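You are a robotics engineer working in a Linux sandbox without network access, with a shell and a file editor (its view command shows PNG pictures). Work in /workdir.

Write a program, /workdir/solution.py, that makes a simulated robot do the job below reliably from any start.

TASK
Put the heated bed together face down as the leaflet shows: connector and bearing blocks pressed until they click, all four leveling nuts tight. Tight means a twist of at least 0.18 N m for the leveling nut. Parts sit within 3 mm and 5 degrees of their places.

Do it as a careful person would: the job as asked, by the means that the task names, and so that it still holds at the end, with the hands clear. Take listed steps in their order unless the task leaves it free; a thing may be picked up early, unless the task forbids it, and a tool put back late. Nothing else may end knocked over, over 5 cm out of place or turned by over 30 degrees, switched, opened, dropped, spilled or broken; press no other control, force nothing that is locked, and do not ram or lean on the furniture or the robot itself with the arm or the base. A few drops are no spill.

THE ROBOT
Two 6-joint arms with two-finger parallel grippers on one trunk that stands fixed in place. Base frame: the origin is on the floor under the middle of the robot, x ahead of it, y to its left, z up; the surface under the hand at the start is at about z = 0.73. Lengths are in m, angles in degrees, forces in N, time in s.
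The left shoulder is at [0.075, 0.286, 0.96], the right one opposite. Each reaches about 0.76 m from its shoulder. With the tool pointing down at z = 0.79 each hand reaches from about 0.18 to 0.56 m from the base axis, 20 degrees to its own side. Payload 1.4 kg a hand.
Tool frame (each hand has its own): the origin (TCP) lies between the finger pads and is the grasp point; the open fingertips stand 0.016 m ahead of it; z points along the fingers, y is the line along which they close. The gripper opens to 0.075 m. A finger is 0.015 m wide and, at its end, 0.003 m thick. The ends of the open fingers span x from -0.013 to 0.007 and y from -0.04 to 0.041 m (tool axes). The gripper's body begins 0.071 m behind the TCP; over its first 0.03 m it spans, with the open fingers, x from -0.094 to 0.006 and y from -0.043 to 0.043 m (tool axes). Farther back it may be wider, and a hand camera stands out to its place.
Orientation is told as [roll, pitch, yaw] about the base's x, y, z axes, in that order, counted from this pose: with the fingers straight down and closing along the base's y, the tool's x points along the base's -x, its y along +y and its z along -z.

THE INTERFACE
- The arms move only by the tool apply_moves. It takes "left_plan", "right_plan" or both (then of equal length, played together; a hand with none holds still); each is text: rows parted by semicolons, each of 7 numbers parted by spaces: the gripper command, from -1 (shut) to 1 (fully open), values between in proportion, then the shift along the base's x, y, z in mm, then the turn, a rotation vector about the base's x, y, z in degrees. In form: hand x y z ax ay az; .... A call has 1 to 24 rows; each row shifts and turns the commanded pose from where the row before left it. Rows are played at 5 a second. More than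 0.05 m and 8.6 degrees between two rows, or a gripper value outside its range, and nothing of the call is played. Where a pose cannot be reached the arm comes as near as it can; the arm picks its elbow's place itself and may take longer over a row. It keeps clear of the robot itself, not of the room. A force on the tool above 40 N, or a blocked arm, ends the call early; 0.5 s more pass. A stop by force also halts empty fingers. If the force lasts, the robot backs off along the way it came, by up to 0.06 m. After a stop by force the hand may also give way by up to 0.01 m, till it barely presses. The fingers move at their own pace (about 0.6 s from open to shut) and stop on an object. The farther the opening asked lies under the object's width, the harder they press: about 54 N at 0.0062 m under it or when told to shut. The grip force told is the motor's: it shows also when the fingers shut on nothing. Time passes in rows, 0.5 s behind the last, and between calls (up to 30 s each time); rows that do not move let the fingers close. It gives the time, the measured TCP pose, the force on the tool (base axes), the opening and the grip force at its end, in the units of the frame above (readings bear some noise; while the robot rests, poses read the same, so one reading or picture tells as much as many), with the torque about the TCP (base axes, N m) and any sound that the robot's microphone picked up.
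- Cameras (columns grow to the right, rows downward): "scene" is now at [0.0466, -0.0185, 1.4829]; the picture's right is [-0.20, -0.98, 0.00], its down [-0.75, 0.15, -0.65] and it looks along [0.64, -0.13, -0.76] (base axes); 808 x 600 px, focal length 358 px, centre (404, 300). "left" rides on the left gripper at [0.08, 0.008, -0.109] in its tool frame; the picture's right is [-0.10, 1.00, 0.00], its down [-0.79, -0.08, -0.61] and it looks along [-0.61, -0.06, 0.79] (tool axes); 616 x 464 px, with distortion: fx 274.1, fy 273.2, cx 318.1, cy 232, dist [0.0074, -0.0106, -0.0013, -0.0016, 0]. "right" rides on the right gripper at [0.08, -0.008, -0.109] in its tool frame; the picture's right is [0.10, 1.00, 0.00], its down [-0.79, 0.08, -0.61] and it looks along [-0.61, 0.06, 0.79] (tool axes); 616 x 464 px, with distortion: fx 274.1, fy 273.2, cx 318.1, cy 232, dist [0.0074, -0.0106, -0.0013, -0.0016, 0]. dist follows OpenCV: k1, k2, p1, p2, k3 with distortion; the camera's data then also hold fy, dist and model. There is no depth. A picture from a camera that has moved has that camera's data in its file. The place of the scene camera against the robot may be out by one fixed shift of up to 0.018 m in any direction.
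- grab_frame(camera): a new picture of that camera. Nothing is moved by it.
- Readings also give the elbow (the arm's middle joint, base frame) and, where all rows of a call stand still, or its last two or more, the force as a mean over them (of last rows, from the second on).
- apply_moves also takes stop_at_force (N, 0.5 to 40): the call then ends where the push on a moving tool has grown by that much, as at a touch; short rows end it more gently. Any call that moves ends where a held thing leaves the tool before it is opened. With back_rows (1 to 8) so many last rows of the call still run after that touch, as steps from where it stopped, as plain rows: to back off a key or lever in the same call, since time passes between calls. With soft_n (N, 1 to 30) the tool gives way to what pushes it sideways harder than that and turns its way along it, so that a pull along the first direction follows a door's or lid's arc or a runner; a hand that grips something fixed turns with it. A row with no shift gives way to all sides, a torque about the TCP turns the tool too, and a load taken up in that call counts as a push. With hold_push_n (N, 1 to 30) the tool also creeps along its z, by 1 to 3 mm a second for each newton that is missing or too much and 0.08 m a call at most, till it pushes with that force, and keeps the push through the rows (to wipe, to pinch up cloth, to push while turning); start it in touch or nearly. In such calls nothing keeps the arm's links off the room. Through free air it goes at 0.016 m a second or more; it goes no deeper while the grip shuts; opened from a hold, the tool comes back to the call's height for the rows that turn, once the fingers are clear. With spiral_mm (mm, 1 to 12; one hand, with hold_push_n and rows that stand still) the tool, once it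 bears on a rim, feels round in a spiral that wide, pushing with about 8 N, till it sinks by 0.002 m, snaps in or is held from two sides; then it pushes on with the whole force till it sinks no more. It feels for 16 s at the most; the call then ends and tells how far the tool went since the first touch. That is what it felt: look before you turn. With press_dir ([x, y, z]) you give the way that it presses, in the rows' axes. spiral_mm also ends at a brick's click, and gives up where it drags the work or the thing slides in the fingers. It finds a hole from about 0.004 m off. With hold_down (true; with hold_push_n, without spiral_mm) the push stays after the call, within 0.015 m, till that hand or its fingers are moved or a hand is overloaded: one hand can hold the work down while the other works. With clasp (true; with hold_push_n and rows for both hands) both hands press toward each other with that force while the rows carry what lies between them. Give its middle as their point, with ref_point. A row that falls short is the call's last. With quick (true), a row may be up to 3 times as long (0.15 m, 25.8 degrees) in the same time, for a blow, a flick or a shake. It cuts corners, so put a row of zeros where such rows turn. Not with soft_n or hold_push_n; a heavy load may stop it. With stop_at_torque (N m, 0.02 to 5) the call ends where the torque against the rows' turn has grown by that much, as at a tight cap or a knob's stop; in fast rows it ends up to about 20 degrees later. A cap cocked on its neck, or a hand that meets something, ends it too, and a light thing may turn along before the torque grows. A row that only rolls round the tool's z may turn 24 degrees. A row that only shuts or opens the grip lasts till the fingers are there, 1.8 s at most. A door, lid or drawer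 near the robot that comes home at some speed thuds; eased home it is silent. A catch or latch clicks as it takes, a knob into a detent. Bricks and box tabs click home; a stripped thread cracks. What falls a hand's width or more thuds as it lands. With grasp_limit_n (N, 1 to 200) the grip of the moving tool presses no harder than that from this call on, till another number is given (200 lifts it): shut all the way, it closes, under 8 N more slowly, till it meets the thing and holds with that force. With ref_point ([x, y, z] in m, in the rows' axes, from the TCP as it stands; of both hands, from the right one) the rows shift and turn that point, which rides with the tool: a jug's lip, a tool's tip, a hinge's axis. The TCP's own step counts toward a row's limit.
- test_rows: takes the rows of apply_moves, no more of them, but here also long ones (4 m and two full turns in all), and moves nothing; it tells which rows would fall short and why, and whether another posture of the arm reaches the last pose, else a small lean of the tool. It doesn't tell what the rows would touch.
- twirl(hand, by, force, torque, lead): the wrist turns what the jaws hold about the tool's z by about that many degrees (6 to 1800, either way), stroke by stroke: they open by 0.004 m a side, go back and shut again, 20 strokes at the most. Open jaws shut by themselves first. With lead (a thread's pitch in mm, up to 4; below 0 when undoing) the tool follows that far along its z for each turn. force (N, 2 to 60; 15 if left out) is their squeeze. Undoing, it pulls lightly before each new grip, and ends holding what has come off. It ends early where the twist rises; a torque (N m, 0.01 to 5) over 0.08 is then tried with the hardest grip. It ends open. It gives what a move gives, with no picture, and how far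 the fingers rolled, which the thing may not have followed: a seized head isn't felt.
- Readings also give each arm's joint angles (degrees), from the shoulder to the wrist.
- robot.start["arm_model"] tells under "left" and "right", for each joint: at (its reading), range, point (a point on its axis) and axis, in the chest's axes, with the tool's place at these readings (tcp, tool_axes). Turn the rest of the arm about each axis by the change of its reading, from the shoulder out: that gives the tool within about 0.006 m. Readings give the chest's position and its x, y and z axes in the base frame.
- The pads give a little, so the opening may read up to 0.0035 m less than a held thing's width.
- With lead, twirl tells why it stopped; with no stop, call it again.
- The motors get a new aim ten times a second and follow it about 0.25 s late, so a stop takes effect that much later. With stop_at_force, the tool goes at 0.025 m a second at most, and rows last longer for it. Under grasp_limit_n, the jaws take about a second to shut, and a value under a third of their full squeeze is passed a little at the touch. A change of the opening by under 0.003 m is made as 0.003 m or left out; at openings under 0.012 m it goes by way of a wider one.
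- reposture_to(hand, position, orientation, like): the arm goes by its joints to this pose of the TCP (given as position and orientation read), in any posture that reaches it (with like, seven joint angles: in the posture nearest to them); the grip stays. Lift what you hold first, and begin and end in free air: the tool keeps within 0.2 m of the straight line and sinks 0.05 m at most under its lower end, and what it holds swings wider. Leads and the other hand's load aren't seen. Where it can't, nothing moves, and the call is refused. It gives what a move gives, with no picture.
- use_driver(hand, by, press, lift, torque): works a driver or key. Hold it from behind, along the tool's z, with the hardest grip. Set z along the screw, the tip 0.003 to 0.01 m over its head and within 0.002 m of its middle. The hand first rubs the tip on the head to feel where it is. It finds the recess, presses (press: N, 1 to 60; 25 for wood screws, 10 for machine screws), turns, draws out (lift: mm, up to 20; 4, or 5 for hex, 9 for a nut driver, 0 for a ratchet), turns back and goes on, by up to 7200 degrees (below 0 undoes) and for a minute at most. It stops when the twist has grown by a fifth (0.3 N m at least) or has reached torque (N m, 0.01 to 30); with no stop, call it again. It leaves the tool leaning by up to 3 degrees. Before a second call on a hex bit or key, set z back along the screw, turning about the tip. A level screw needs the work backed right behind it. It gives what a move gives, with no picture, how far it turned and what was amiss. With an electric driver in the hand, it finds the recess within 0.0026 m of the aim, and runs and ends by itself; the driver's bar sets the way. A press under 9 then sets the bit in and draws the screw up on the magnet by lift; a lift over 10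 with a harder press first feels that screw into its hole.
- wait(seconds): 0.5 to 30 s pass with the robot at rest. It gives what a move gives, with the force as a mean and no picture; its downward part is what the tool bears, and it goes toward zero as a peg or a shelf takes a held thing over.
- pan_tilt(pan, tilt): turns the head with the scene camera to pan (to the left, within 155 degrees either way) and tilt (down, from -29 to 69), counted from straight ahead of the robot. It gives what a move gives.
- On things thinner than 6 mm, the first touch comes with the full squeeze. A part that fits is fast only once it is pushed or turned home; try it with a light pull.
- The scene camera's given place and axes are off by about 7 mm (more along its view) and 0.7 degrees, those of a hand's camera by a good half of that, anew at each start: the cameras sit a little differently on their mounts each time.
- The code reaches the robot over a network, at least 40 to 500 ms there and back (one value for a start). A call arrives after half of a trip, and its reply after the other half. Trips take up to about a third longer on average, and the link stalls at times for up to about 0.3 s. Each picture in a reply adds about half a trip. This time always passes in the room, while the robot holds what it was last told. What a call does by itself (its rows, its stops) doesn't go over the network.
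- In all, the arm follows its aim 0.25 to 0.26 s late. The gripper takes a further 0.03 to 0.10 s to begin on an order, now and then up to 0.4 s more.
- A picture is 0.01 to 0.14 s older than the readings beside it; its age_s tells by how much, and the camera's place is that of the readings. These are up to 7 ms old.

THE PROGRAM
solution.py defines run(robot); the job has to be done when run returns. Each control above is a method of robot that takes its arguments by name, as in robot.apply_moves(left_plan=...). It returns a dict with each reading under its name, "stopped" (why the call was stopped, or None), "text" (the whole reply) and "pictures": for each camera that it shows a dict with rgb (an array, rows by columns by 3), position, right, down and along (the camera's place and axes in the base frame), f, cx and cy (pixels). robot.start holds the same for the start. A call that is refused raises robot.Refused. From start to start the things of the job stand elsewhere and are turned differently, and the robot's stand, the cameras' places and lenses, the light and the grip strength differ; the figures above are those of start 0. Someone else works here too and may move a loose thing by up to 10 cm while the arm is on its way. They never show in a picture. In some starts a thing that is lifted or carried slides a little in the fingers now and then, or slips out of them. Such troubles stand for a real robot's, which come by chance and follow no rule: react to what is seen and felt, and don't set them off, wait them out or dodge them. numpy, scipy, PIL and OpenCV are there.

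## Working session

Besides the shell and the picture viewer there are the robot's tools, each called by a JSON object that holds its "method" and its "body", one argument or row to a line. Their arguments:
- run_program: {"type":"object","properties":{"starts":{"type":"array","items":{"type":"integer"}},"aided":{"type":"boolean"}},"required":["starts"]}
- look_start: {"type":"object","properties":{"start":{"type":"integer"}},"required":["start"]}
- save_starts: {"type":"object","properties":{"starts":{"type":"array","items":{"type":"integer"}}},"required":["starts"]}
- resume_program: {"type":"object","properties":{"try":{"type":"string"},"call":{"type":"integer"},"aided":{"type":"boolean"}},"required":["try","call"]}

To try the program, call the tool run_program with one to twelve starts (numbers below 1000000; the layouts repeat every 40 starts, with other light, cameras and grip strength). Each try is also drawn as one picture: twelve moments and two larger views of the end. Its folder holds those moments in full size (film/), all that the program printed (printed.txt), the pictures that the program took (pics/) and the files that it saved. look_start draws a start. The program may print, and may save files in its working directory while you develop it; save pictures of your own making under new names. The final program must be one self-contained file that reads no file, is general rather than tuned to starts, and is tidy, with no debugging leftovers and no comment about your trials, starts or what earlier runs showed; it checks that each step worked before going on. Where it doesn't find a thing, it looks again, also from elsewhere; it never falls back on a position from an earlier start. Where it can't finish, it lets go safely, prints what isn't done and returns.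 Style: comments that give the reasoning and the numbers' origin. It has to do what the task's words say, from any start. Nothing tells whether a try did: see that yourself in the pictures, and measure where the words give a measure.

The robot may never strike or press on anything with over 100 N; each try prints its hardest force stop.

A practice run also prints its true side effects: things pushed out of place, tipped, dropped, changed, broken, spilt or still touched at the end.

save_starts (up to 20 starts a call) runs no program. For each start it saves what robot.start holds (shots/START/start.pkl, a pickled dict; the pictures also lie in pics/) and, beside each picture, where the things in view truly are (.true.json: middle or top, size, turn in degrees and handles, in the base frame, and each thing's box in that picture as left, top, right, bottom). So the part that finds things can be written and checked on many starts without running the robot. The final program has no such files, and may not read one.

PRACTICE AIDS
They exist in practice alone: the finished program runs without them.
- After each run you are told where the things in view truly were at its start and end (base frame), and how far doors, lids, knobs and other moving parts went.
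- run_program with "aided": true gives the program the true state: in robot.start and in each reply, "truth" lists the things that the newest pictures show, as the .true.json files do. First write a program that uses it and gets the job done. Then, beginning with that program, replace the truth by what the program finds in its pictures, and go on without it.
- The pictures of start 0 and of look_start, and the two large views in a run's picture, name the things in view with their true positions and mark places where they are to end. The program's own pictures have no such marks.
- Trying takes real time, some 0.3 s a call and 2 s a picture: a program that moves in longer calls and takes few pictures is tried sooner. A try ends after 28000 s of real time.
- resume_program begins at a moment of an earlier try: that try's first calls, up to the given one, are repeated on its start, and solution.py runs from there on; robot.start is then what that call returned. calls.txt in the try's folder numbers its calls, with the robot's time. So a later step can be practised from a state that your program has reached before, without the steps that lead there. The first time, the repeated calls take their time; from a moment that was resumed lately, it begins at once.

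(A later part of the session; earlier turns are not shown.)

```bash
cd /workdir && ls -la . src dev tmp runs && wc -l src/*
```

```text
.:
total 108
drwxr-xr-x  9 agent agent  4096 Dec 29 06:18 .
drwxr-xr-x 22 root  root   4096 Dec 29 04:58 ..
-rw-r--r--  1 agent agent   319 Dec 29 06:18 build.py
drwxr-xr-x  3 agent agent  4096 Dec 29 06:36 dev
drwxr-xr-x  2 agent agent  4096 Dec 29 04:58 pics
drwxr-xr-x 23 agent agent  4096 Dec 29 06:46 runs
drwxr-xr-x 42 agent agent  4096 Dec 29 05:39 shots
-rw-r--r--  1 agent agent 61900 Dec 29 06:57 solution.py
drwxr-xr-x  2 agent agent  4096 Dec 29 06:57 src
drwxr-xr-x  3 agent agent  4096 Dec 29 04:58 start0
drwxr-xr-x  2 agent agent  4096 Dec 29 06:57 tmp

dev:
total 112
drwxr-xr-x 3 agent agent  4096 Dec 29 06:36 .
drwxr-xr-x 9 agent agent  4096 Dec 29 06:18 ..
drwxr-xr-x 2 agent agent  4096 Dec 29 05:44 __pycache__
-rw-r--r-- 1 agent agent  1523 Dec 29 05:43 bot0.py
-rw-r--r-- 1 agent agent  1663 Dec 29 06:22 collect.py
-rw-r--r-- 1 agent agent   738 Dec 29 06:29 data.py
-rw-r--r-- 1 agent agent  2566 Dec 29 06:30 expA.py
-rw-r--r-- 1 agent agent   916 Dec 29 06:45 expB.py
-rw-r--r-- 1 agent agent  1850 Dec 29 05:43 kin.py
-rw-r--r-- 1 agent agent 61900 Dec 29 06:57 lib.py
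-rw-r--r-- 1 agent agent  1371 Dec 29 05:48 plot.py
-rw-r--r-- 1 agent agent  4460 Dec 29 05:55 vis0.py

runs:
total 92
drwxr-xr-x 23 agent agent 4096 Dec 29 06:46 .
drwxr-xr-x  9 agent agent 4096 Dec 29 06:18 ..
drwxr-xr-x  3 agent agent 4096 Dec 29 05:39 003_start3
drwxr-xr-x  4 agent agent 4096 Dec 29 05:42 004_start8
drwxr-xr-x  4 agent agent 4096 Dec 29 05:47 005_start8
drwxr-xr-x  4 agent agent 4096 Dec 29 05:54 006_start10
drwxr-xr-x  4 agent agent 4096 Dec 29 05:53 006_start28
drwxr-xr-x  4 agent agent 4096 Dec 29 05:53 006_start39
drwxr-xr-x  4 agent agent 4096 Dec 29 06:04 007_start28
drwxr-xr-x  4 agent agent 4096 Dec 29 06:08 008_start28
drwxr-xr-x  4 agent agent 4096 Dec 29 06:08 008_start39
drwxr-xr-x  4 agent agent 4096 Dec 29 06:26 009_start0
drwxr-xr-x  4 agent agent 4096 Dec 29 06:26 009_start11
drwxr-xr-x  4 agent agent 4096 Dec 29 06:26 009_start15
drwxr-xr-x  4 agent agent 4096 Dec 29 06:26 009_start16
drwxr-xr-x  4 agent agent 4096 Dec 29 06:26 009_start19
drwxr-xr-x  4 agent agent 4096 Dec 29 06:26 009_start24
drwxr-xr-x  4 agent agent 4096 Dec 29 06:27 009_start27
drwxr-xr-x  4 agent agent 4096 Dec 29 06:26 009_start9
drwxr-xr-x  4 agent agent 4096 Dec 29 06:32 010_start24
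drwxr-xr-x  4 agent agent 4096 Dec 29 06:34 010_start28
drwxr-xr-x  4 agent agent 4096 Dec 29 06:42 011_start28
drwxr-xr-x  4 agent agent 4096 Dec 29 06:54 012_start28

src:
total 92
drwxr-xr-x 2 agent agent  4096 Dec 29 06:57 .
drwxr-xr-x 9 agent agent  4096 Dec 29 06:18 ..
-rw-r--r-- 1 agent agent  6646 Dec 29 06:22 10_geometry.py
-rw-r--r-- 1 agent agent  4499 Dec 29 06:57 15_parts.py
-rw-r--r-- 1 agent agent  5202 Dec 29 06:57 17_camera.py
-rw-r--r-- 1 agent agent 12405 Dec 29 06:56 20_arm.py
-rw-r--r-- 1 agent agent 10199 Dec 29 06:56 30_plate.py
-rw-r--r-- 1 agent agent 13104 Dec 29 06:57 40_finding.py
-rw-r--r-- 1 agent agent  4319 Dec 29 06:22 50_moves.py
-rw-r--r-- 1 agent agent  5526 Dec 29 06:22 60_cell.py

tmp:
total 254056
drwxr-xr-x 2 agent agent      4096 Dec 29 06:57 .
drwxr-xr-x 9 agent agent      4096 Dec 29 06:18 ..
-rw-r--r-- 1 agent agent   2114399 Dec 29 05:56 D.pkl
-rw-r--r-- 1 agent agent     83683 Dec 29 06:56 a.png
-rw-r--r-- 1 agent agent       508 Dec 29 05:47 an1.py
-rw-r--r-- 1 agent agent      1057 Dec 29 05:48 an2.py
-rw-r--r-- 1 agent agent       883 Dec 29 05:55 an3.py
-rw-r--r-- 1 agent agent      1389 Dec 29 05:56 an4.py
-rw-r--r-- 1 agent agent      1834 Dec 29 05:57 an5.py
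-rw-r--r-- 1 agent agent       232 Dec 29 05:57 an6.py
-rw-r--r-- 1 agent agent      1159 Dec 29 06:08 an7.py
-rw-r--r-- 1 agent agent       952 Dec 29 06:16 an8.py
-rw-r--r-- 1 agent agent    616017 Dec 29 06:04 b.png
-rw-r--r-- 1 agent agent      1410 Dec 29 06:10 cal28.py
-rw-r--r-- 1 agent agent  52249192 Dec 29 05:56 fit10.pkl
-rw-r--r-- 1 agent agent  52246207 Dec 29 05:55 fit28.pkl
-rw-r--r-- 1 agent agent  52241127 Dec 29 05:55 fit39.pkl
-rw-r--r-- 1 agent agent      5284 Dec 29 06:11 fitdim.py
-rw-r--r-- 1 agent agent      1325 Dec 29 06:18 g1.py
-rw-r--r-- 1 agent agent       681 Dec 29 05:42 mont.py
-rw-r--r-- 1 agent agent      1740 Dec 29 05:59 rect.py
-rw-r--r-- 1 agent agent       644 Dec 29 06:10 rect2.py
-rw-r--r-- 1 agent agent      1666 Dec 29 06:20 t1.py
-rw-r--r-- 1 agent agent      1055 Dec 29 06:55 t10.py
-rw-r--r-- 1 agent agent      1432 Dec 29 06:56 t11.py
-rw-r--r-- 1 agent agent       918 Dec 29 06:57 t12.py
-rw-r--r-- 1 agent agent       693 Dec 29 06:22 t2.py
-rw-r--r-- 1 agent agent       499 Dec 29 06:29 t3.py
-rw-r--r-- 1 agent agent      1194 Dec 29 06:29 t4.py
-rw-r--r-- 1 agent agent       520 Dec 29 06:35 t5.py
-rw-r--r-- 1 agent agent       947 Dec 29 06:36 t6.py
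-rw-r--r-- 1 agent agent       737 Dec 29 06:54 t7.py
-rw-r--r-- 1 agent agent      1194 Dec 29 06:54 t8.py
-rw-r--r-- 1 agent agent      1350 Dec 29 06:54 t9.py
-rw-r--r-- 1 agent agent       701 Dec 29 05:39 tab.py
-rw-r--r-- 1 agent agent       929 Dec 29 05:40 tab2.py
-rw-r--r-- 1 agent agent       757 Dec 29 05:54 v1.py
-rw-r--r-- 1 agent agent       332 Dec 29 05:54 v2.py
-rw-r--r-- 1 agent agent       836 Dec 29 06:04 v3.py
-rw-r--r-- 1 agent agent 100444654 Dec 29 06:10 views28.pkl
  174 src/10_geometry.py
   81 src/15_parts.py
  108 src/17_camera.py
  233 src/20_arm.py
  181 src/30_plate.py
  234 src/40_finding.py
  100 src/50_moves.py
  113 src/60_cell.py
 1224 total
```

```bash
cd /workdir && cat build.py src/00* src/10* src/15* src/17* 2>/dev/null
```

```text
import sys,glob
s=''.join(open(f).read() for f in sorted(glob.glob('/workdir/src/*.py')))
open('/workdir/dev/lib.py','w').write(s)
for d in sys.argv[1:]: s+='\n\n'+open(f'/workdir/dev/{d}.py').read()
compile(s,'solution.py','exec'); open('/workdir/solution.py','w').write(s); print('built',len(s.splitlines()),'lines')
import functools
import itertools
import math

import cv2
import numpy as np
from scipy.spatial import ConvexHull

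MM = 1e-3
rad, deg = np.radians, np.degrees
UP = np.array([0.0, 0.0, 1.0])


class Trouble(Exception):
    """A step did not work out; the text says which and why."""


# ---------------------------------------------------------------------------
# Poses. A pose is a 4 x 4 matrix; a small motion is (shift, rotation vector).
# ---------------------------------------------------------------------------

def rot_x(a):
    c, s = math.cos(a), math.sin(a)
    return np.array([[1, 0, 0], [0, c, -s], [0, s, c]])


def rot_y(a):
    c, s = math.cos(a), math.sin(a)
    return np.array([[c, 0, s], [0, 1, 0], [-s, 0, c]])


def rot_z(a):
    c, s = math.cos(a), math.sin(a)
    return np.array([[c, -s, 0], [s, c, 0], [0, 0, 1]])


def rot(vector):
    return cv2.Rodrigues(np.array(vector, float))[0]


def rotvec(R):
    v = 0.5 * np.array([R[2, 1] - R[1, 2], R[0, 2] - R[2, 0], R[1, 0] - R[0, 1]])
    s, c = norm(v), 0.5 * (R[0, 0] + R[1, 1] + R[2, 2] - 1)
    if s < 1e-4:
        return v if c > 0 else cv2.Rodrigues(np.array(R))[0].ravel()
    return v * (math.atan2(s, c) / s)


def norm(v):
    return math.sqrt(np.dot(v, v))


def unit(v):
    return v / (np.linalg.norm(v, axis=-1, keepdims=True) + 1e-12)


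def pose(R=None, p=(0, 0, 0)):
    T = np.eye(4)
    if R is not None:
        T[:3, :3] = R
    T[:3, 3] = p
    return T


def inverse(T):
    return pose(T[:3, :3].T, -T[:3, :3].T @ T[:3, 3])


def apply(T, points):
    return np.asarray(points) @ T[:3, :3].T + T[:3, 3]


def shifted(T, shift):
    return pose(T[:3, :3], T[:3, 3] + shift)


def moved(T, step):
    """T after a small motion about its own origin, given in the outer axes."""
    return pose(rot(step[3:]) @ T[:3, :3], T[:3, 3] + step[:3])


def difference(T, start):
    """The motion that takes start to T (the inverse of moved)."""
    return np.concatenate([T[:3, 3] - start[:3, 3], rotvec(T[:3, :3] @ start[:3, :3].T)])


def heading(T):
    return math.atan2(T[1, 0], T[0, 0])


def angle_between(a, b):
    return math.acos(min(1.0, max(-1.0, np.dot(a, b) / (norm(a) * norm(b)))))


def turn_onto(a, b):
    """The shortest rotation that takes direction a to direction b."""
    return rot(unit(np.cross(a, b)) * angle_between(a, b))


# ---------------------------------------------------------------------------
# Shapes: unions of convex solids, with the edges that a picture shows of them.
# ---------------------------------------------------------------------------

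class Shape:
    """All sizes in mm. boxes: (x0, x1, y0, y1, z0, z1); rods: upright cylinders (x, y, r, z0, z1);
    rings: circles drawn on a face (centre, r, axis); wedges: corner lists of other convex solids."""

    def __init__(self, boxes=(), rods=(), rings=(), wedges=(), step=1.5):
        self.rods, self.step = np.array(rods, float).reshape(-1, 5) * MM, step * MM
        circle = np.array([(math.cos(a), math.sin(a)) for a in np.arange(16) * np.pi / 8])
        solids = [list(itertools.product(b[:2], b[2:4], b[4:])) for b in boxes]
        solids += [[(x + r * c, y + r * s, z) for c, s in circle for z in ends] for x, y, r, *ends in rods]
        self.solids = [np.array(s, float) * MM for s in solids + list(wedges)]
        self.corners = np.vstack(self.solids)
        self.centre = 0.5 * (self.corners.min(0) + self.corners.max(0))
        self.radius = np.linalg.norm(self.corners - self.centre, axis=1).max()
        planes = [np.unique(ConvexHull(s).equations.round(7), axis=0) for s in self.solids]
        most = max(map(len, planes))
        self.planes = np.array([p[np.arange(most) % len(p)] for p in planes])
        samples = [self.box_edges(np.reshape(b, (3, 2)) * MM) for b in boxes]
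        circles = [((x, y, z), r, 2) for x, y, r, *ends in rods for z in ends] + list(rings)
        samples += [self.circle(np.array(c) * MM, r * MM, axis) for c, r, axis in circles]
        self.points, self.tangents = np.hsplit(np.vstack(samples + [np.zeros((0, 6))]), 2)

    def spread(self, a, b):
        n = max(1, int((b - a) / self.step + 0.3))
        return a + (b - a) * (np.arange(n) + 0.5) / n

    def box_edges(self, box):
        """Points and tangents on a box's edges, where the whole shape really has a crease."""
        out = []
        for along in range(3):
            u, v = (along + 1) % 3, (along + 2) % 3
            for a, b in itertools.product(box[u], box[v]):
                t = self.spread(*box[along])
                rows = np.zeros((len(t), 6))
                rows[:, along], rows[:, u], rows[:, v], rows[:, 3 + along] = t, a, b, 1
                filled = sum(self.distance(rows[:, :3] + 0.2 * MM * (i * np.eye(3)[u] + j * np.eye(3)[v])) < 0
                             for i in (-1, 1) for j in (-1, 1))
                out.append(rows[filled % 2 == 1])
        return np.vstack(out)

    def circle(self, centre, r, axis):
        n = max(14, int(2 * np.pi * r / self.step))
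        a = np.arange(n)[:, None] * 2 * np.pi / n
        u, v = np.eye(3)[(axis + 1) % 3], np.eye(3)[(axis + 2) % 3]
        return np.hstack([centre + r * (np.cos(a) * u + np.sin(a) * v), np.cos(a) * v - np.sin(a) * u])

    def edges(self, eye):
        """The fixed edges and the outlines of the rods as seen from eye."""
        points, tangents = [self.points], [self.tangents]
        for x, y, r, z0, z1 in self.rods:
            towards = math.atan2(eye[1] - y, eye[0] - x)
            half = math.acos(min(1.0, r / max(1e-6, math.hypot(eye[0] - x, eye[1] - y))))
            z = self.spread(z0, z1)
            for a in (towards - half, towards + half):
                points.append(np.c_[np.full(len(z), x + r * math.cos(a)), np.full(len(z), y + r * math.sin(a)), z])
                tangents.append(np.tile(UP, (len(z), 1)))
        return np.vstack(points), np.vstack(tangents)

    def heights(self, points):
        return self.planes[..., :3] @ np.transpose(points) + self.planes[..., 3:]

    def distance(self, points):
        """How far points lie outside the shape (a little less off its corners); below 0 inside."""
        return self.heights(points).max(1).min(0)

    def hides(self, points, eye, grow):
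        """Whether the shape, grown by that much, stands between the points and the eye."""
        a, b = self.heights(points) - grow, self.heights([eye]) - grow
        cut = a / np.where(np.abs(a - b) < 1e-12, 1e-12, a - b)
        enters = np.where(a > 0, np.where(b > 0, 2.0, cut), 0.0).max(1)
        leaves = np.where((a <= 0) & (b > 0), cut, 1.0).min(1)
        return (enters < leaves).any(0)


# ---------------------------------------------------------------------------
# The things of the job, in mm, measured by fitting edges in close-up pictures.
# A part's origin is under its middle (the relief's: under its stud hole), as it
# stands in the assembly. The plate's origin is the middle of its upper face,
# with the socket towards +y.
# ---------------------------------------------------------------------------

# Heights are counted from the plate, which the cameras measure best; the table is "at about 0.73".
TABLE_Z, BOARD_Z, PLATE_Z = 0.730, 0.742, 0.748
STUDS = [(-55, 55), (55, 55), (55, -55), (-55, -55)]
STUD_TIP = 31 * MM
BOARD = Shape([(-350, 350, -150, 150, -12, 0)], step=20)
PLATE = Shape([(-75, 75, -75, 75, -6, 0), (-5.75, 15.75, 53, 67, 0, 7.3)],
              [(x, y, 2.7, 0, 31) for x, y in STUDS] + [(-32, 55, 2.5, 0, 7)], step=4)


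class Kind:
    """A kind of part. rests: the ways it can lie, as turns from upright. period: the turn about its upright
    after which it looks the same, 0 if it is round. spot: its radius as a spot of colour on the table."""

    def __init__(self, name, count, shape, rests, period, spot):
        self.name, self.count, self.shape, self.period, self.spot = name, count, shape, rad(period), spot * MM
        self.rests = [rot(rad(r)) for r in rests]


def spacer_shape(height):
    return Shape(rods=[(0, 0, 8, 0, height)], rings=[((0, 0, z), 2.8, 2) for z in (0, height)])


UPRIGHT, OVER, ON_X, ON_Y = (0, 0, 0), (180, 0, 0), (0, 90, 0), (90, 0, 0)
RELIEF = Kind("strain relief", 1,
              Shape([(-9, 32, -8, 8, 0, 4.8), (13.6, 30.5, 8, 38, 0, 4), (13.6, 16, 8, 38, 0, 13),
                     (28.1, 30.5, 8, 38, 0, 13)],
                    rings=[((x, 0, z), 2.8, 2) for x in (0, 23) for z in (0, 4.8)], step=2),
              [UPRIGHT, ON_X, (163, 0, 0)], 360, 18)
CONNECTOR = Kind("connector", 1,
                 Shape([(-9, 9, -6, 6, 7, 20), (-7.85, 7.85, -4.5, 4.5, 0, 7)],
                       rings=[((x, 0, 20), 1.8, 2) for x in (-4.2, 4.2)], step=1.3),
                 [UPRIGHT, OVER, ON_X, ON_Y], 180, 11)
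SHORT_SPACER = Kind("short spacer", 1, spacer_shape(13), [UPRIGHT, ON_Y], 0, 9)
TALL_SPACER = Kind("tall spacer", 3, spacer_shape(18), [UPRIGHT, ON_Y], 0, 10)
CARRIAGE = Kind("carriage", 1,
                Shape([(44, 66, -66, 66, 0, 4), (-66, -44, -66, 66, 0, 4), (-44, 44, -22, 22, 0, 4)],
                      [(x, y, 2, 4, 10) for x in (-22, 22) for y in (-10, 10)],
                      [((x, y, 4), 2.9, 2) for x, y in STUDS], step=4),
                [UPRIGHT], 180, 0)
BLOCK = Kind("bearing block", 2,
             Shape([(-13, 13, -16, 16, 0, 25)],
                   rings=[((0, y, 15.5), r, 1) for y in (-16.4, 16.4) for r in (4, 7.5)], step=2),
             [UPRIGHT, OVER, ON_X, ON_Y], 180, 17)
NUT = Kind("leveling nut", 4,
           Shape(rods=[(0, 0, 19, 3, 12.4), (0, 0, 7, 0, 3)], rings=[((0, 0, 12.6), r, 2) for r in (2.5, 4.9)], step=2),
           [UPRIGHT], 0, 19)
KINDS = (RELIEF, CONNECTOR, SHORT_SPACER, TALL_SPACER, CARRIAGE, BLOCK, NUT)


def finger(opening, side):
    """The corners of one finger: 3 mm thick at its tip, 26 mm at its root on the camera's side."""
    return np.array([(x, side * (opening / MM / 2 + y), z) for x, z, thick in
                     ((6.5, 16, 3), (-7, 16, 3), (6.5, -58, 26), (-94, -58, 9)) for y in (0, thick)])


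@functools.lru_cache(None)
def gripper_points(opening_mm):
    """Points on the skin of the hand, close together near the fingertips; and how many lie on the fingers."""
    points = []
    for side in (1, -1):
        corners = finger(opening_mm * MM, side)
        for z in (16, 13, 10, 6, 2, -3, -9, -16, -24, -34, -46, -58):
            share = (16 - z) / 74
            near = corners[0:2] + share * (corners[4:6] - corners[0:2])
            far = corners[2:4] + share * (corners[6:8] - corners[2:4])
            points += [a + t * (b - a) for a, b in zip(near, far) for t in np.linspace(0, 1, 5 + int(4 * share))]
    on_fingers = len(points)
    points += itertools.product(np.linspace(-94, 6, 5), np.linspace(-45, 45, 4), (-62, -101))  # body
    points += itertools.product((-76, -12), (-32, 32), (-140, -200))                           # wrist
    camera = rot_y(rad(-38))  # a 30 mm cube behind the lens, which sits 8 mm to one side or the other
    points += [camera @ p + (80, 0, -109) for p in itertools.product((-16, 16), (-25, 0, 25), (1, -32))]
    return np.array(points, float) * MM, on_fingers


# ---------------------------------------------------------------------------
# Pictures.
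# ---------------------------------------------------------------------------

def sample(image, pixels, smooth=cv2.INTER_LINEAR):
    """The image's values at an array of pixels of any shape."""
    flat = np.asarray(pixels, np.float32).reshape(-1, 2)
    padded = np.resize(flat, (len(flat) // 1024 + 1, 1024, 2)) if len(flat) > 1024 else flat[None]
    if not len(flat):
        return np.zeros(np.shape(pixels)[:-1] + image.shape[2:], image.dtype)
    values = cv2.remap(image, padded, None, smooth, borderMode=cv2.BORDER_REPLICATE)
    return values.reshape((-1,) + image.shape[2:])[:len(flat)].reshape(np.shape(pixels)[:-1] + image.shape[2:])


def blurred(image, sigma):
    return cv2.GaussianBlur(image, (0, 0), sigma)


def ramp(value, zero, one):
    return np.clip((value - zero) / (one - zero), 0, 1)


class View:
    """A picture, its lens, and the camera's pose (x right, y down, z along the view)."""

    def __init__(self, picture):
        self.rgb = np.asarray(picture["rgb"], np.float32)
        self.focal = np.array([picture["f"], picture.get("fy", picture["f"])])
        self.centre = np.array([picture["cx"], picture["cy"]]) - 0.5  # pixel 0 is centred on 0.5 there
        self.distortion = picture.get("dist", (0, 0, 0, 0, 0))
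        u, _, v = np.linalg.svd(np.array([picture["right"], picture["down"], picture["along"]]).T)
        self.pose = pose(u @ v, picture["position"])
        self.free = np.zeros(self.rgb.shape[:2], np.uint8)  # 1 where neither border nor finger is
        self.free[3:-3, 3:-3] = 1

    @property
    def eye(self):
        return self.pose[:3, 3]

    def lens(self, local):
        """Pixels of points given in the camera's axes. Points far off to the side stay outside the picture."""
        depth = np.maximum(local[..., 2], 1e-4)
        x, y = np.clip(local[..., 0] / depth, -1.7, 1.7), np.clip(local[..., 1] / depth, -1.7, 1.7)
        k1, k2, p1, p2, k3 = self.distortion
        rr = x * x + y * y
        k = 1 + rr * (k1 + rr * (k2 + rr * k3))
        return np.stack([x * k + 2 * p1 * x * y + p2 * (rr + 2 * x * x),
                         y * k + 2 * p2 * x * y + p1 * (rr + 2 * y * y)], -1) * self.focal + self.centre

    def project(self, points):
        return self.lens((np.asarray(points) - self.eye) @ self.pose[:3, :3])

    def on_level(self, pixels, z):
        """Where the rays through these pixels meet the height z."""
        pixels = np.asarray(pixels, float)
        local = np.concatenate([(pixels - self.centre) / self.focal, np.ones(pixels.shape[:-1] + (1,))], -1)
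        for _ in range(3):
            local[..., :2] += (pixels - self.lens(local)) / self.focal
        rays = local @ self.pose[:3, :3].T
        return self.eye + rays * (z - self.eye[2]) / np.minimum(rays[..., 2:], -1e-3)

    def shows(self, pixels):
        return sample(self.free, pixels, cv2.INTER_NEAREST) > 0

    def pixel_size(self, point):
        return norm(point - self.eye) / self.focal[0]

    def cover(self, points, margin):
        """Marks the outline of a convex solid, with a margin in pixels, as hiding what is behind it."""
        hull = cv2.convexHull(self.project(points).round().astype(np.int32))
        cv2.fillConvexPoly(self.free, hull, 0)
        cv2.polylines(self.free, [hull], True, 0, 2 * margin + 1)

    def greenness(self):
        """About 0.2 to 0.5 on the board, about 0 on all that is black, grey or white."""
        r, g, b = cv2.split(blurred(self.rgb, 0.8))
        return (g - np.maximum(r, b)) / (g + 10)

    def colours(self):
        """log(red / green), log(blue / green) and log(brightness), each less the board's own, which takes
        out the colour cast and the exposure. Grey comes to lie at 0.45, 0.22."""
        r, g, b = cv2.split(np.log(blurred(self.rgb, 0.7) + 5))
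        channels, board = (r - g, b - g, np.maximum(np.maximum(r, g), b)), self.greenness() > 0.12
        if board.sum() < 500:
            return channels[0] + 0.45, channels[1] + 0.22, channels[2] - math.log(120)
        # The cutting mat is darker and less red than the board, hence a little above the median.
        return [c - np.float32(np.percentile(c[board][::7], share)) for c, share in zip(channels, (60, 55, 60))]

    def tint(self, kind):
        """For each pixel, 0 to 1: how far it has this kind's colour."""
        red, blue, light = self.colours
        if kind is RELIEF:
            return ramp(blue - 0.3 * red, 0.3, 0.6)
        if kind is SHORT_SPACER:
            return ramp(red, 0.85, 1.3) * ramp(blue + 0.15 * red, -0.2, 0.1)
        if kind is TALL_SPACER:
            return ramp(red, 0.45, 0.75) * ramp(blue + 0.15 * red, -0.08, -0.35)
        if kind is BLOCK:
            return ramp(blue - 0.15 * red, -0.1, -0.22) * ramp(red, 0.35, 0.15)
        grey = ramp(red, 0.15, 0.32) * ramp(red, 1.0, 0.75) * ramp(blue, 0.6, 0.42)
        if kind is NUT:
            return grey * ramp(light, 0.25, -0.25)
        if kind is CARRIAGE:
            return grey * ramp(light, -0.6, -0.3)
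        return grey * ramp(blue, -0.05, 0.08) * ramp(light, 0.0, 0.4)
```

```bash
cd /workdir && cat src/20*
```

```text
# ---------------------------------------------------------------------------
# The arm. Sizes and ranges are those of robot.start["arm_model"]. The six joints
# are: swing, shoulder, elbow, wrist pitch, wrist side and roll.
# ---------------------------------------------------------------------------

SIDES = ("left", "right")
ARM_BASE = {"left": np.array([0.06, 0.3, 0.96]), "right": np.array([0.06, -0.3, 0.96])}
SHOULDER_OUT, UPPER_ARM, WRIST_LINK = 0.02, 0.264, 0.074
FOREARM, ELBOW_BEND = math.hypot(0.245, 0.06), math.atan2(0.06, 0.245)
WRIST_TO_TCP = np.array([0.044, 0.0, 0.1663])
POINTING_DOWN = np.diag([-1.0, 1.0, -1.0])
# The ranges less some 5 degrees, which commands need to overcome friction; the elbow
# also keeps 18 degrees from being straight, where a pose no longer tells the joints.
JOINT_LOW, JOINT_HIGH = rad([-140, -80, 32, -82, -82, -113]), rad([140, 112, 165, 82, 82, 113])
LINK_MASSES = (1.47, 0.98, 0.47, 0.4, 0.75)  # kg, typical of such an arm; only their ratios matter
FULL_OPENING = 75 * MM


def chain(side, q):
    """The tool's pose, and each joint's axis and a point on it."""
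    swing = rot_z(q[0])
    shoulder = ARM_BASE[side] + swing[:, 0] * SHOULDER_OUT
    elbow = shoulder + (swing @ rot_y(q[1]))[:, 2] * UPPER_ARM
    pitch = elbow + (swing @ rot_y(q[1] + q[2] - ELBOW_BEND))[:, 2] * FOREARM
    pitched = swing @ rot_y(q[1] + q[2] + q[3] - np.pi)
    wrist = pitch - pitched[:, 2] * WRIST_LINK
    leaned = pitched @ rot_x(q[4])
    R = leaned @ rot_z(q[5]) @ POINTING_DOWN
    axes = np.array([UP, swing[:, 1], swing[:, 1], swing[:, 1], pitched[:, 0], leaned[:, 2]])
    return pose(R, wrist + R @ WRIST_TO_TCP), axes, np.array([ARM_BASE[side], shoulder, elbow, pitch, wrist, wrist])


def jacobian(side, q):
    T, axes, points = chain(side, q)
    return np.vstack([np.cross(axes, T[:3, 3] - points).T, axes.T])


def joints_for(side, T):
    """The joints that give this pose (elbow up), or None if it is too far away."""
    x, y, z = T[:3, 3] - T[:3, :3] @ WRIST_TO_TCP - ARM_BASE[side]
    swing = math.atan2(y, x)
    R = rot_z(-swing) @ T[:3, :3] @ POINTING_DOWN
    pitch, lean = math.atan2(R[0, 2], R[2, 2]), -math.asin(min(1.0, max(-1.0, R[1, 2])))
    r, z = math.hypot(x, y) - SHOULDER_OUT + WRIST_LINK * math.sin(pitch), z + WRIST_LINK * math.cos(pitch)
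    c = (r * r + z * z - UPPER_ARM ** 2 - FOREARM ** 2) / (2 * UPPER_ARM * FOREARM)
    if abs(c) > 1:
        return None
    bend = math.acos(c)
    shoulder = math.atan2(r, z) - math.atan2(FOREARM * math.sin(bend), UPPER_ARM + FOREARM * c)
    elbow = bend + ELBOW_BEND
    return np.array([swing, shoulder, elbow, pitch + np.pi - shoulder - elbow, lean, math.atan2(R[1, 0], R[1, 1])])


def weight_torques(side, q):
    """The torque that the arm's own weight puts on each joint."""
    T, axes, points = chain(side, q)
    centres = [*(points[1:4] + points[2:5]) / 2, points[4], points[4] + T[:3, :3] @ (0.01, 0, 0.07)]
    torques = np.zeros(6)
    for last, (mass, centre) in enumerate(zip(LINK_MASSES, centres), 2):
        arm = centre - points[:last]
        torques[:last] += 9.81 * mass * (arm[:, 0] * axes[:last, 1] - arm[:, 1] * axes[:last, 0])
    return torques


def read_tool(side, reply):
    roll, pitch, yaw = rad(reply[side + "_orientation"])
    return pose(rot_z(yaw) @ rot_y(pitch) @ rot_x(roll) @ POINTING_DOWN, reply[side + "_position"])


def read_joints(side, reply):
    """Joints and pose are both told rounded (0.1 degree, 0.1 mm); together they tell the joints finer."""
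    j, sign = rad(reply[side + "_joint angles"]), 1 if side == "right" else -1
    q = np.array([sign * j[0], j[1], j[3], j[4], -sign * (j[5] - np.pi / 2), -sign * j[6]])
    weight = np.array([rad(0.04) / (0.1 * MM)] * 3 + [0.8] * 3)
    J, gap = jacobian(side, q) * weight[:, None], difference(read_tool(side, reply), chain(side, q)[0]) * weight
    return q + np.linalg.solve(J.T @ J + np.eye(6), J.T @ gap)


# The links are not quite where the motors tell. What is unknown about that, as one vector for each arm:
OFFSET, SAG, PLAY, STAND, MOUNT = (slice(i, i + 6) for i in range(0, 30, 6))
ARM_GUESS = np.concatenate([np.zeros(6),                                # each joint's zero
                            rad([0, 0.04, 0.04, 0.28, 0.8, 0]),         # its sag for 1 N m
                            rad([0.18, 0.07, 0.02, 0.02, 0.08, 0.03]),  # half its play
                            rad([0, 0, 0, 0, -0.8, 0]),                 # how the robot stands
                            np.zeros(6)])                               # how the camera sits
ARM_DOUBT = np.concatenate([rad([0.8, 0.8, 0.8, 2.5, 2.5, 2.5]),
                            rad([1e-4, 0.02, 0.03, 0.1, 0.3, 1e-4]),
                            rad([0.08, 0.05, 0.04, 0.04, 0.06, 0.04]),
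                            [5 * MM, 5 * MM, 10 * MM], rad([0.4, 0.6, 1e-3]),
                            [3 * MM, 3 * MM, 6 * MM], rad([0.4, 0.4, 0.4])])

# Dry friction, per joint: by LAG a moving joint trails its command when it comes to rest. A joint at
# rest does not follow small commands at all, but a pulse of one row moves it by
# PULSE_GAIN * (height - PULSE_FLOOR), give or take PULSE_SCATTER. That allows steps of half a mm.
LAG = rad([0.25, 1.3, 0.9, 0.8, 0.5, 0.6])
PULSE_FLOOR = rad([0.8, 2.45, 1.6, 1.1, 0.9, 1.0])
PULSE_GAIN = np.array([0.4, 0.55, 0.5, 0.36, 0.32, 0.33])
PULSE_SCATTER = rad([0.06, 0.11, 0.25, 0.09, 0.04, 0.08])


class Arm:
    """One arm: its readings, its command, and what is known about where it truly is."""

    def __init__(self, robot, side):
        self.robot, self.side, self.errors = robot, side, ARM_GUESS.copy()
        self.reply = robot.start
        self.q, self.slack = read_joints(side, robot.start), np.zeros(6)
        self.command, self.grip = read_tool(side, robot.start), 1.0
        self.mount = inverse(self.command) @ View(robot.start["pictures"][side]).pose
        self.floor = np.array([PULSE_FLOOR, PULSE_FLOOR])  # for pulses down and up; learnt on the way
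        self.heard, self.calibrated = "", False

    def reading(self, name):
        return self.reply[f"{self.side}_{name}"]

    @property
    def opening(self):
        return self.reading("opening")

    def state(self, q=None):
        """All that the true pose depends on besides the errors."""
        q = self.q if q is None else q
        return q, weight_torques(self.side, q), self.slack

    def stand(self, errors):
        return moved(pose(p=ARM_BASE[self.side]), errors[STAND]) @ pose(p=-ARM_BASE[self.side])

    def tool(self, state=None, errors=None):
        """Where the tool truly is."""
        q, torques, slack = state or self.state()
        e = self.errors if errors is None else errors
        return self.stand(e) @ chain(self.side, q + e[OFFSET] + e[SAG] * torques - e[PLAY] * slack)[0]

    def camera(self, state=None, errors=None):
        e = self.errors if errors is None else errors
        return self.tool(state, e) @ self.mount @ moved(np.eye(4), e[MOUNT])

    def solve(self, T, spare=0.0):
        """The readings at which the tool is truly at T (play aside), or None if out of reach."""
        true = joints_for(self.side, inverse(self.stand(self.errors)) @ T)
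        if true is None:
            return None
        q = true - self.errors[OFFSET]
        if (q < JOINT_LOW + spare).any() or (q > JOINT_HIGH - spare).any():
            return None
        return q - self.errors[SAG] * weight_torques(self.side, q)

    def note(self, reply, way=()):
        """Takes a reply in. way: the joints passed, which tell on which side of its play each joint ends."""
        q = read_joints(self.side, reply)
        play = np.maximum(self.errors[PLAY], rad(0.01))
        for step in np.diff([self.q, *way, q], axis=0):
            self.slack = np.clip(self.slack + step / play, -1, 1)
        self.q, self.reply = q, reply
        self.heard += " " + reply["text"].lower()

    def play(self, commands, way=(), **options):
        """Plays joint commands as rows. True if all ran; else the command is set anew where the arm is."""
        rows = []
        for q in commands:
            T = chain(self.side, q)[0]
            step = difference(T, self.command)
            parts = int(max(norm(step[:3]) / 0.049, norm(step[3:]) / rad(8.5))) + 1
            rows += [np.r_[self.grip, step[:3] / MM / parts, deg(step[3:]) / parts]] * parts
            self.command = T
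        for first in range(0, len(rows), 24):
            plan = ";".join(" ".join(f"{v:.5f}" for v in row) for row in rows[first:first + 24])
            reply = self.robot.apply_moves(**{self.side + "_plan": plan}, **options)
            self.note(reply, way if first + 24 >= len(rows) and not reply["stopped"] else ())
            if reply["stopped"]:
                self.command = read_tool(self.side, reply)
                return False
        return True

    def glide(self, way, **options):
        """Runs through these joints, one a row. The commands lead by the lag, so that the arm keeps to the way."""
        way = np.array([*way, way[-1]])
        lead, commands = np.zeros(6), []
        for step, q in zip(np.diff([self.q, *way], axis=0), way):
            lead = np.clip(lead + step / rad(0.25), -1, 1)
            commands.append(q + LAG * lead)
        return self.play(commands, way[:-3], **options)

    def pulse(self, step):
        """Moves the joints by about that step (2 degrees at most) and leaves the motors without strain."""
        start, slack, up, active = self.q, self.slack, (step > 0).astype(int), step != 0
        floor = self.floor[up, np.arange(6)]
        if not self.play([start, start + np.sign(step) * floor + step / PULSE_GAIN, start]):
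            return False
        self.slack = np.where(active, self.slack, slack)  # what the other joints' readings did is noise
        # Friction differs with posture and load, so the floor is set right by what came of the pulse.
        done = (self.q - start) * np.sign(step)
        short = np.where(done < rad(0.03), np.maximum(np.abs(step), rad(0.15)), np.abs(step) - done) / PULSE_GAIN
        trust = 0.4 / (1 + np.abs(step) / rad(0.5))
        self.floor[up, np.arange(6)] = np.clip(floor + active * trust * short, 0.5 * PULSE_FLOOR, 1.8 * PULSE_FLOOR)
        return True

    def gap(self, T, point):
        """The motion from where the tool is to T, as that of a point given in the tool's axes."""
        return difference(T @ pose(p=point), self.tool() @ pose(p=point))

    def step_towards(self, T, point, within):
        """One pulse towards T, by those joints that promise the least error: each one that is moved adds its
        scatter, and a small lean of the tool is a good price for a quiet wrist joint doing a big one's work."""
        J = jacobian(self.side, self.q)
        J[:3] += np.cross(J[3:].T, self.tool()[:3, :3] @ point).T
        J, gap = J / within[:, None], self.gap(T, point) / within
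        levers, best = (J * J).sum(0), (np.inf, None)
        for used in map(np.array, itertools.product((False, True), repeat=6)):
            step = np.zeros(6)
            step[used] = np.linalg.solve(J[:, used].T @ J[:, used] + np.diag(0.02 * levers[used]), J[:, used].T @ gap)
            error = ((gap - J @ step) ** 2).sum() + (levers * used * (PULSE_SCATTER ** 2 + 0.04 * step ** 2)).sum()
            if used.any() and error < best[0]:
                best = error, step
        step = best[1] * min(1.0, rad(2) / max(np.abs(best[1]).max(), 1e-9))
        return self.pulse(step + np.maximum(self.errors[PLAY], 0) * (np.sign(step) - self.slack) * (step != 0))

    def settle(self, T, across, height, turn=rad(1.5), point=np.zeros(3), pulses=10):
        """Pulses the tool to T. True if the point got there within these bounds."""
        within = np.array([across, across, height, turn, turn, turn])
        for left in range(pulses, -1, -1):
            gap = self.gap(T, point) / within
            if max(norm(gap[:2]), abs(gap[2]), norm(gap[3:])) < 1:
                return True
            if not left or not self.step_towards(T, point, within):
                return False

    def set_opening(self, opening, **options):
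        """Works the fingers while the arm stands still; three rows, as they take 0.6 s and may begin late."""
        self.grip = float(np.clip(2 * opening / FULL_OPENING - 1, -1, 1))
        self.play([self.q] * 4, **options)
```

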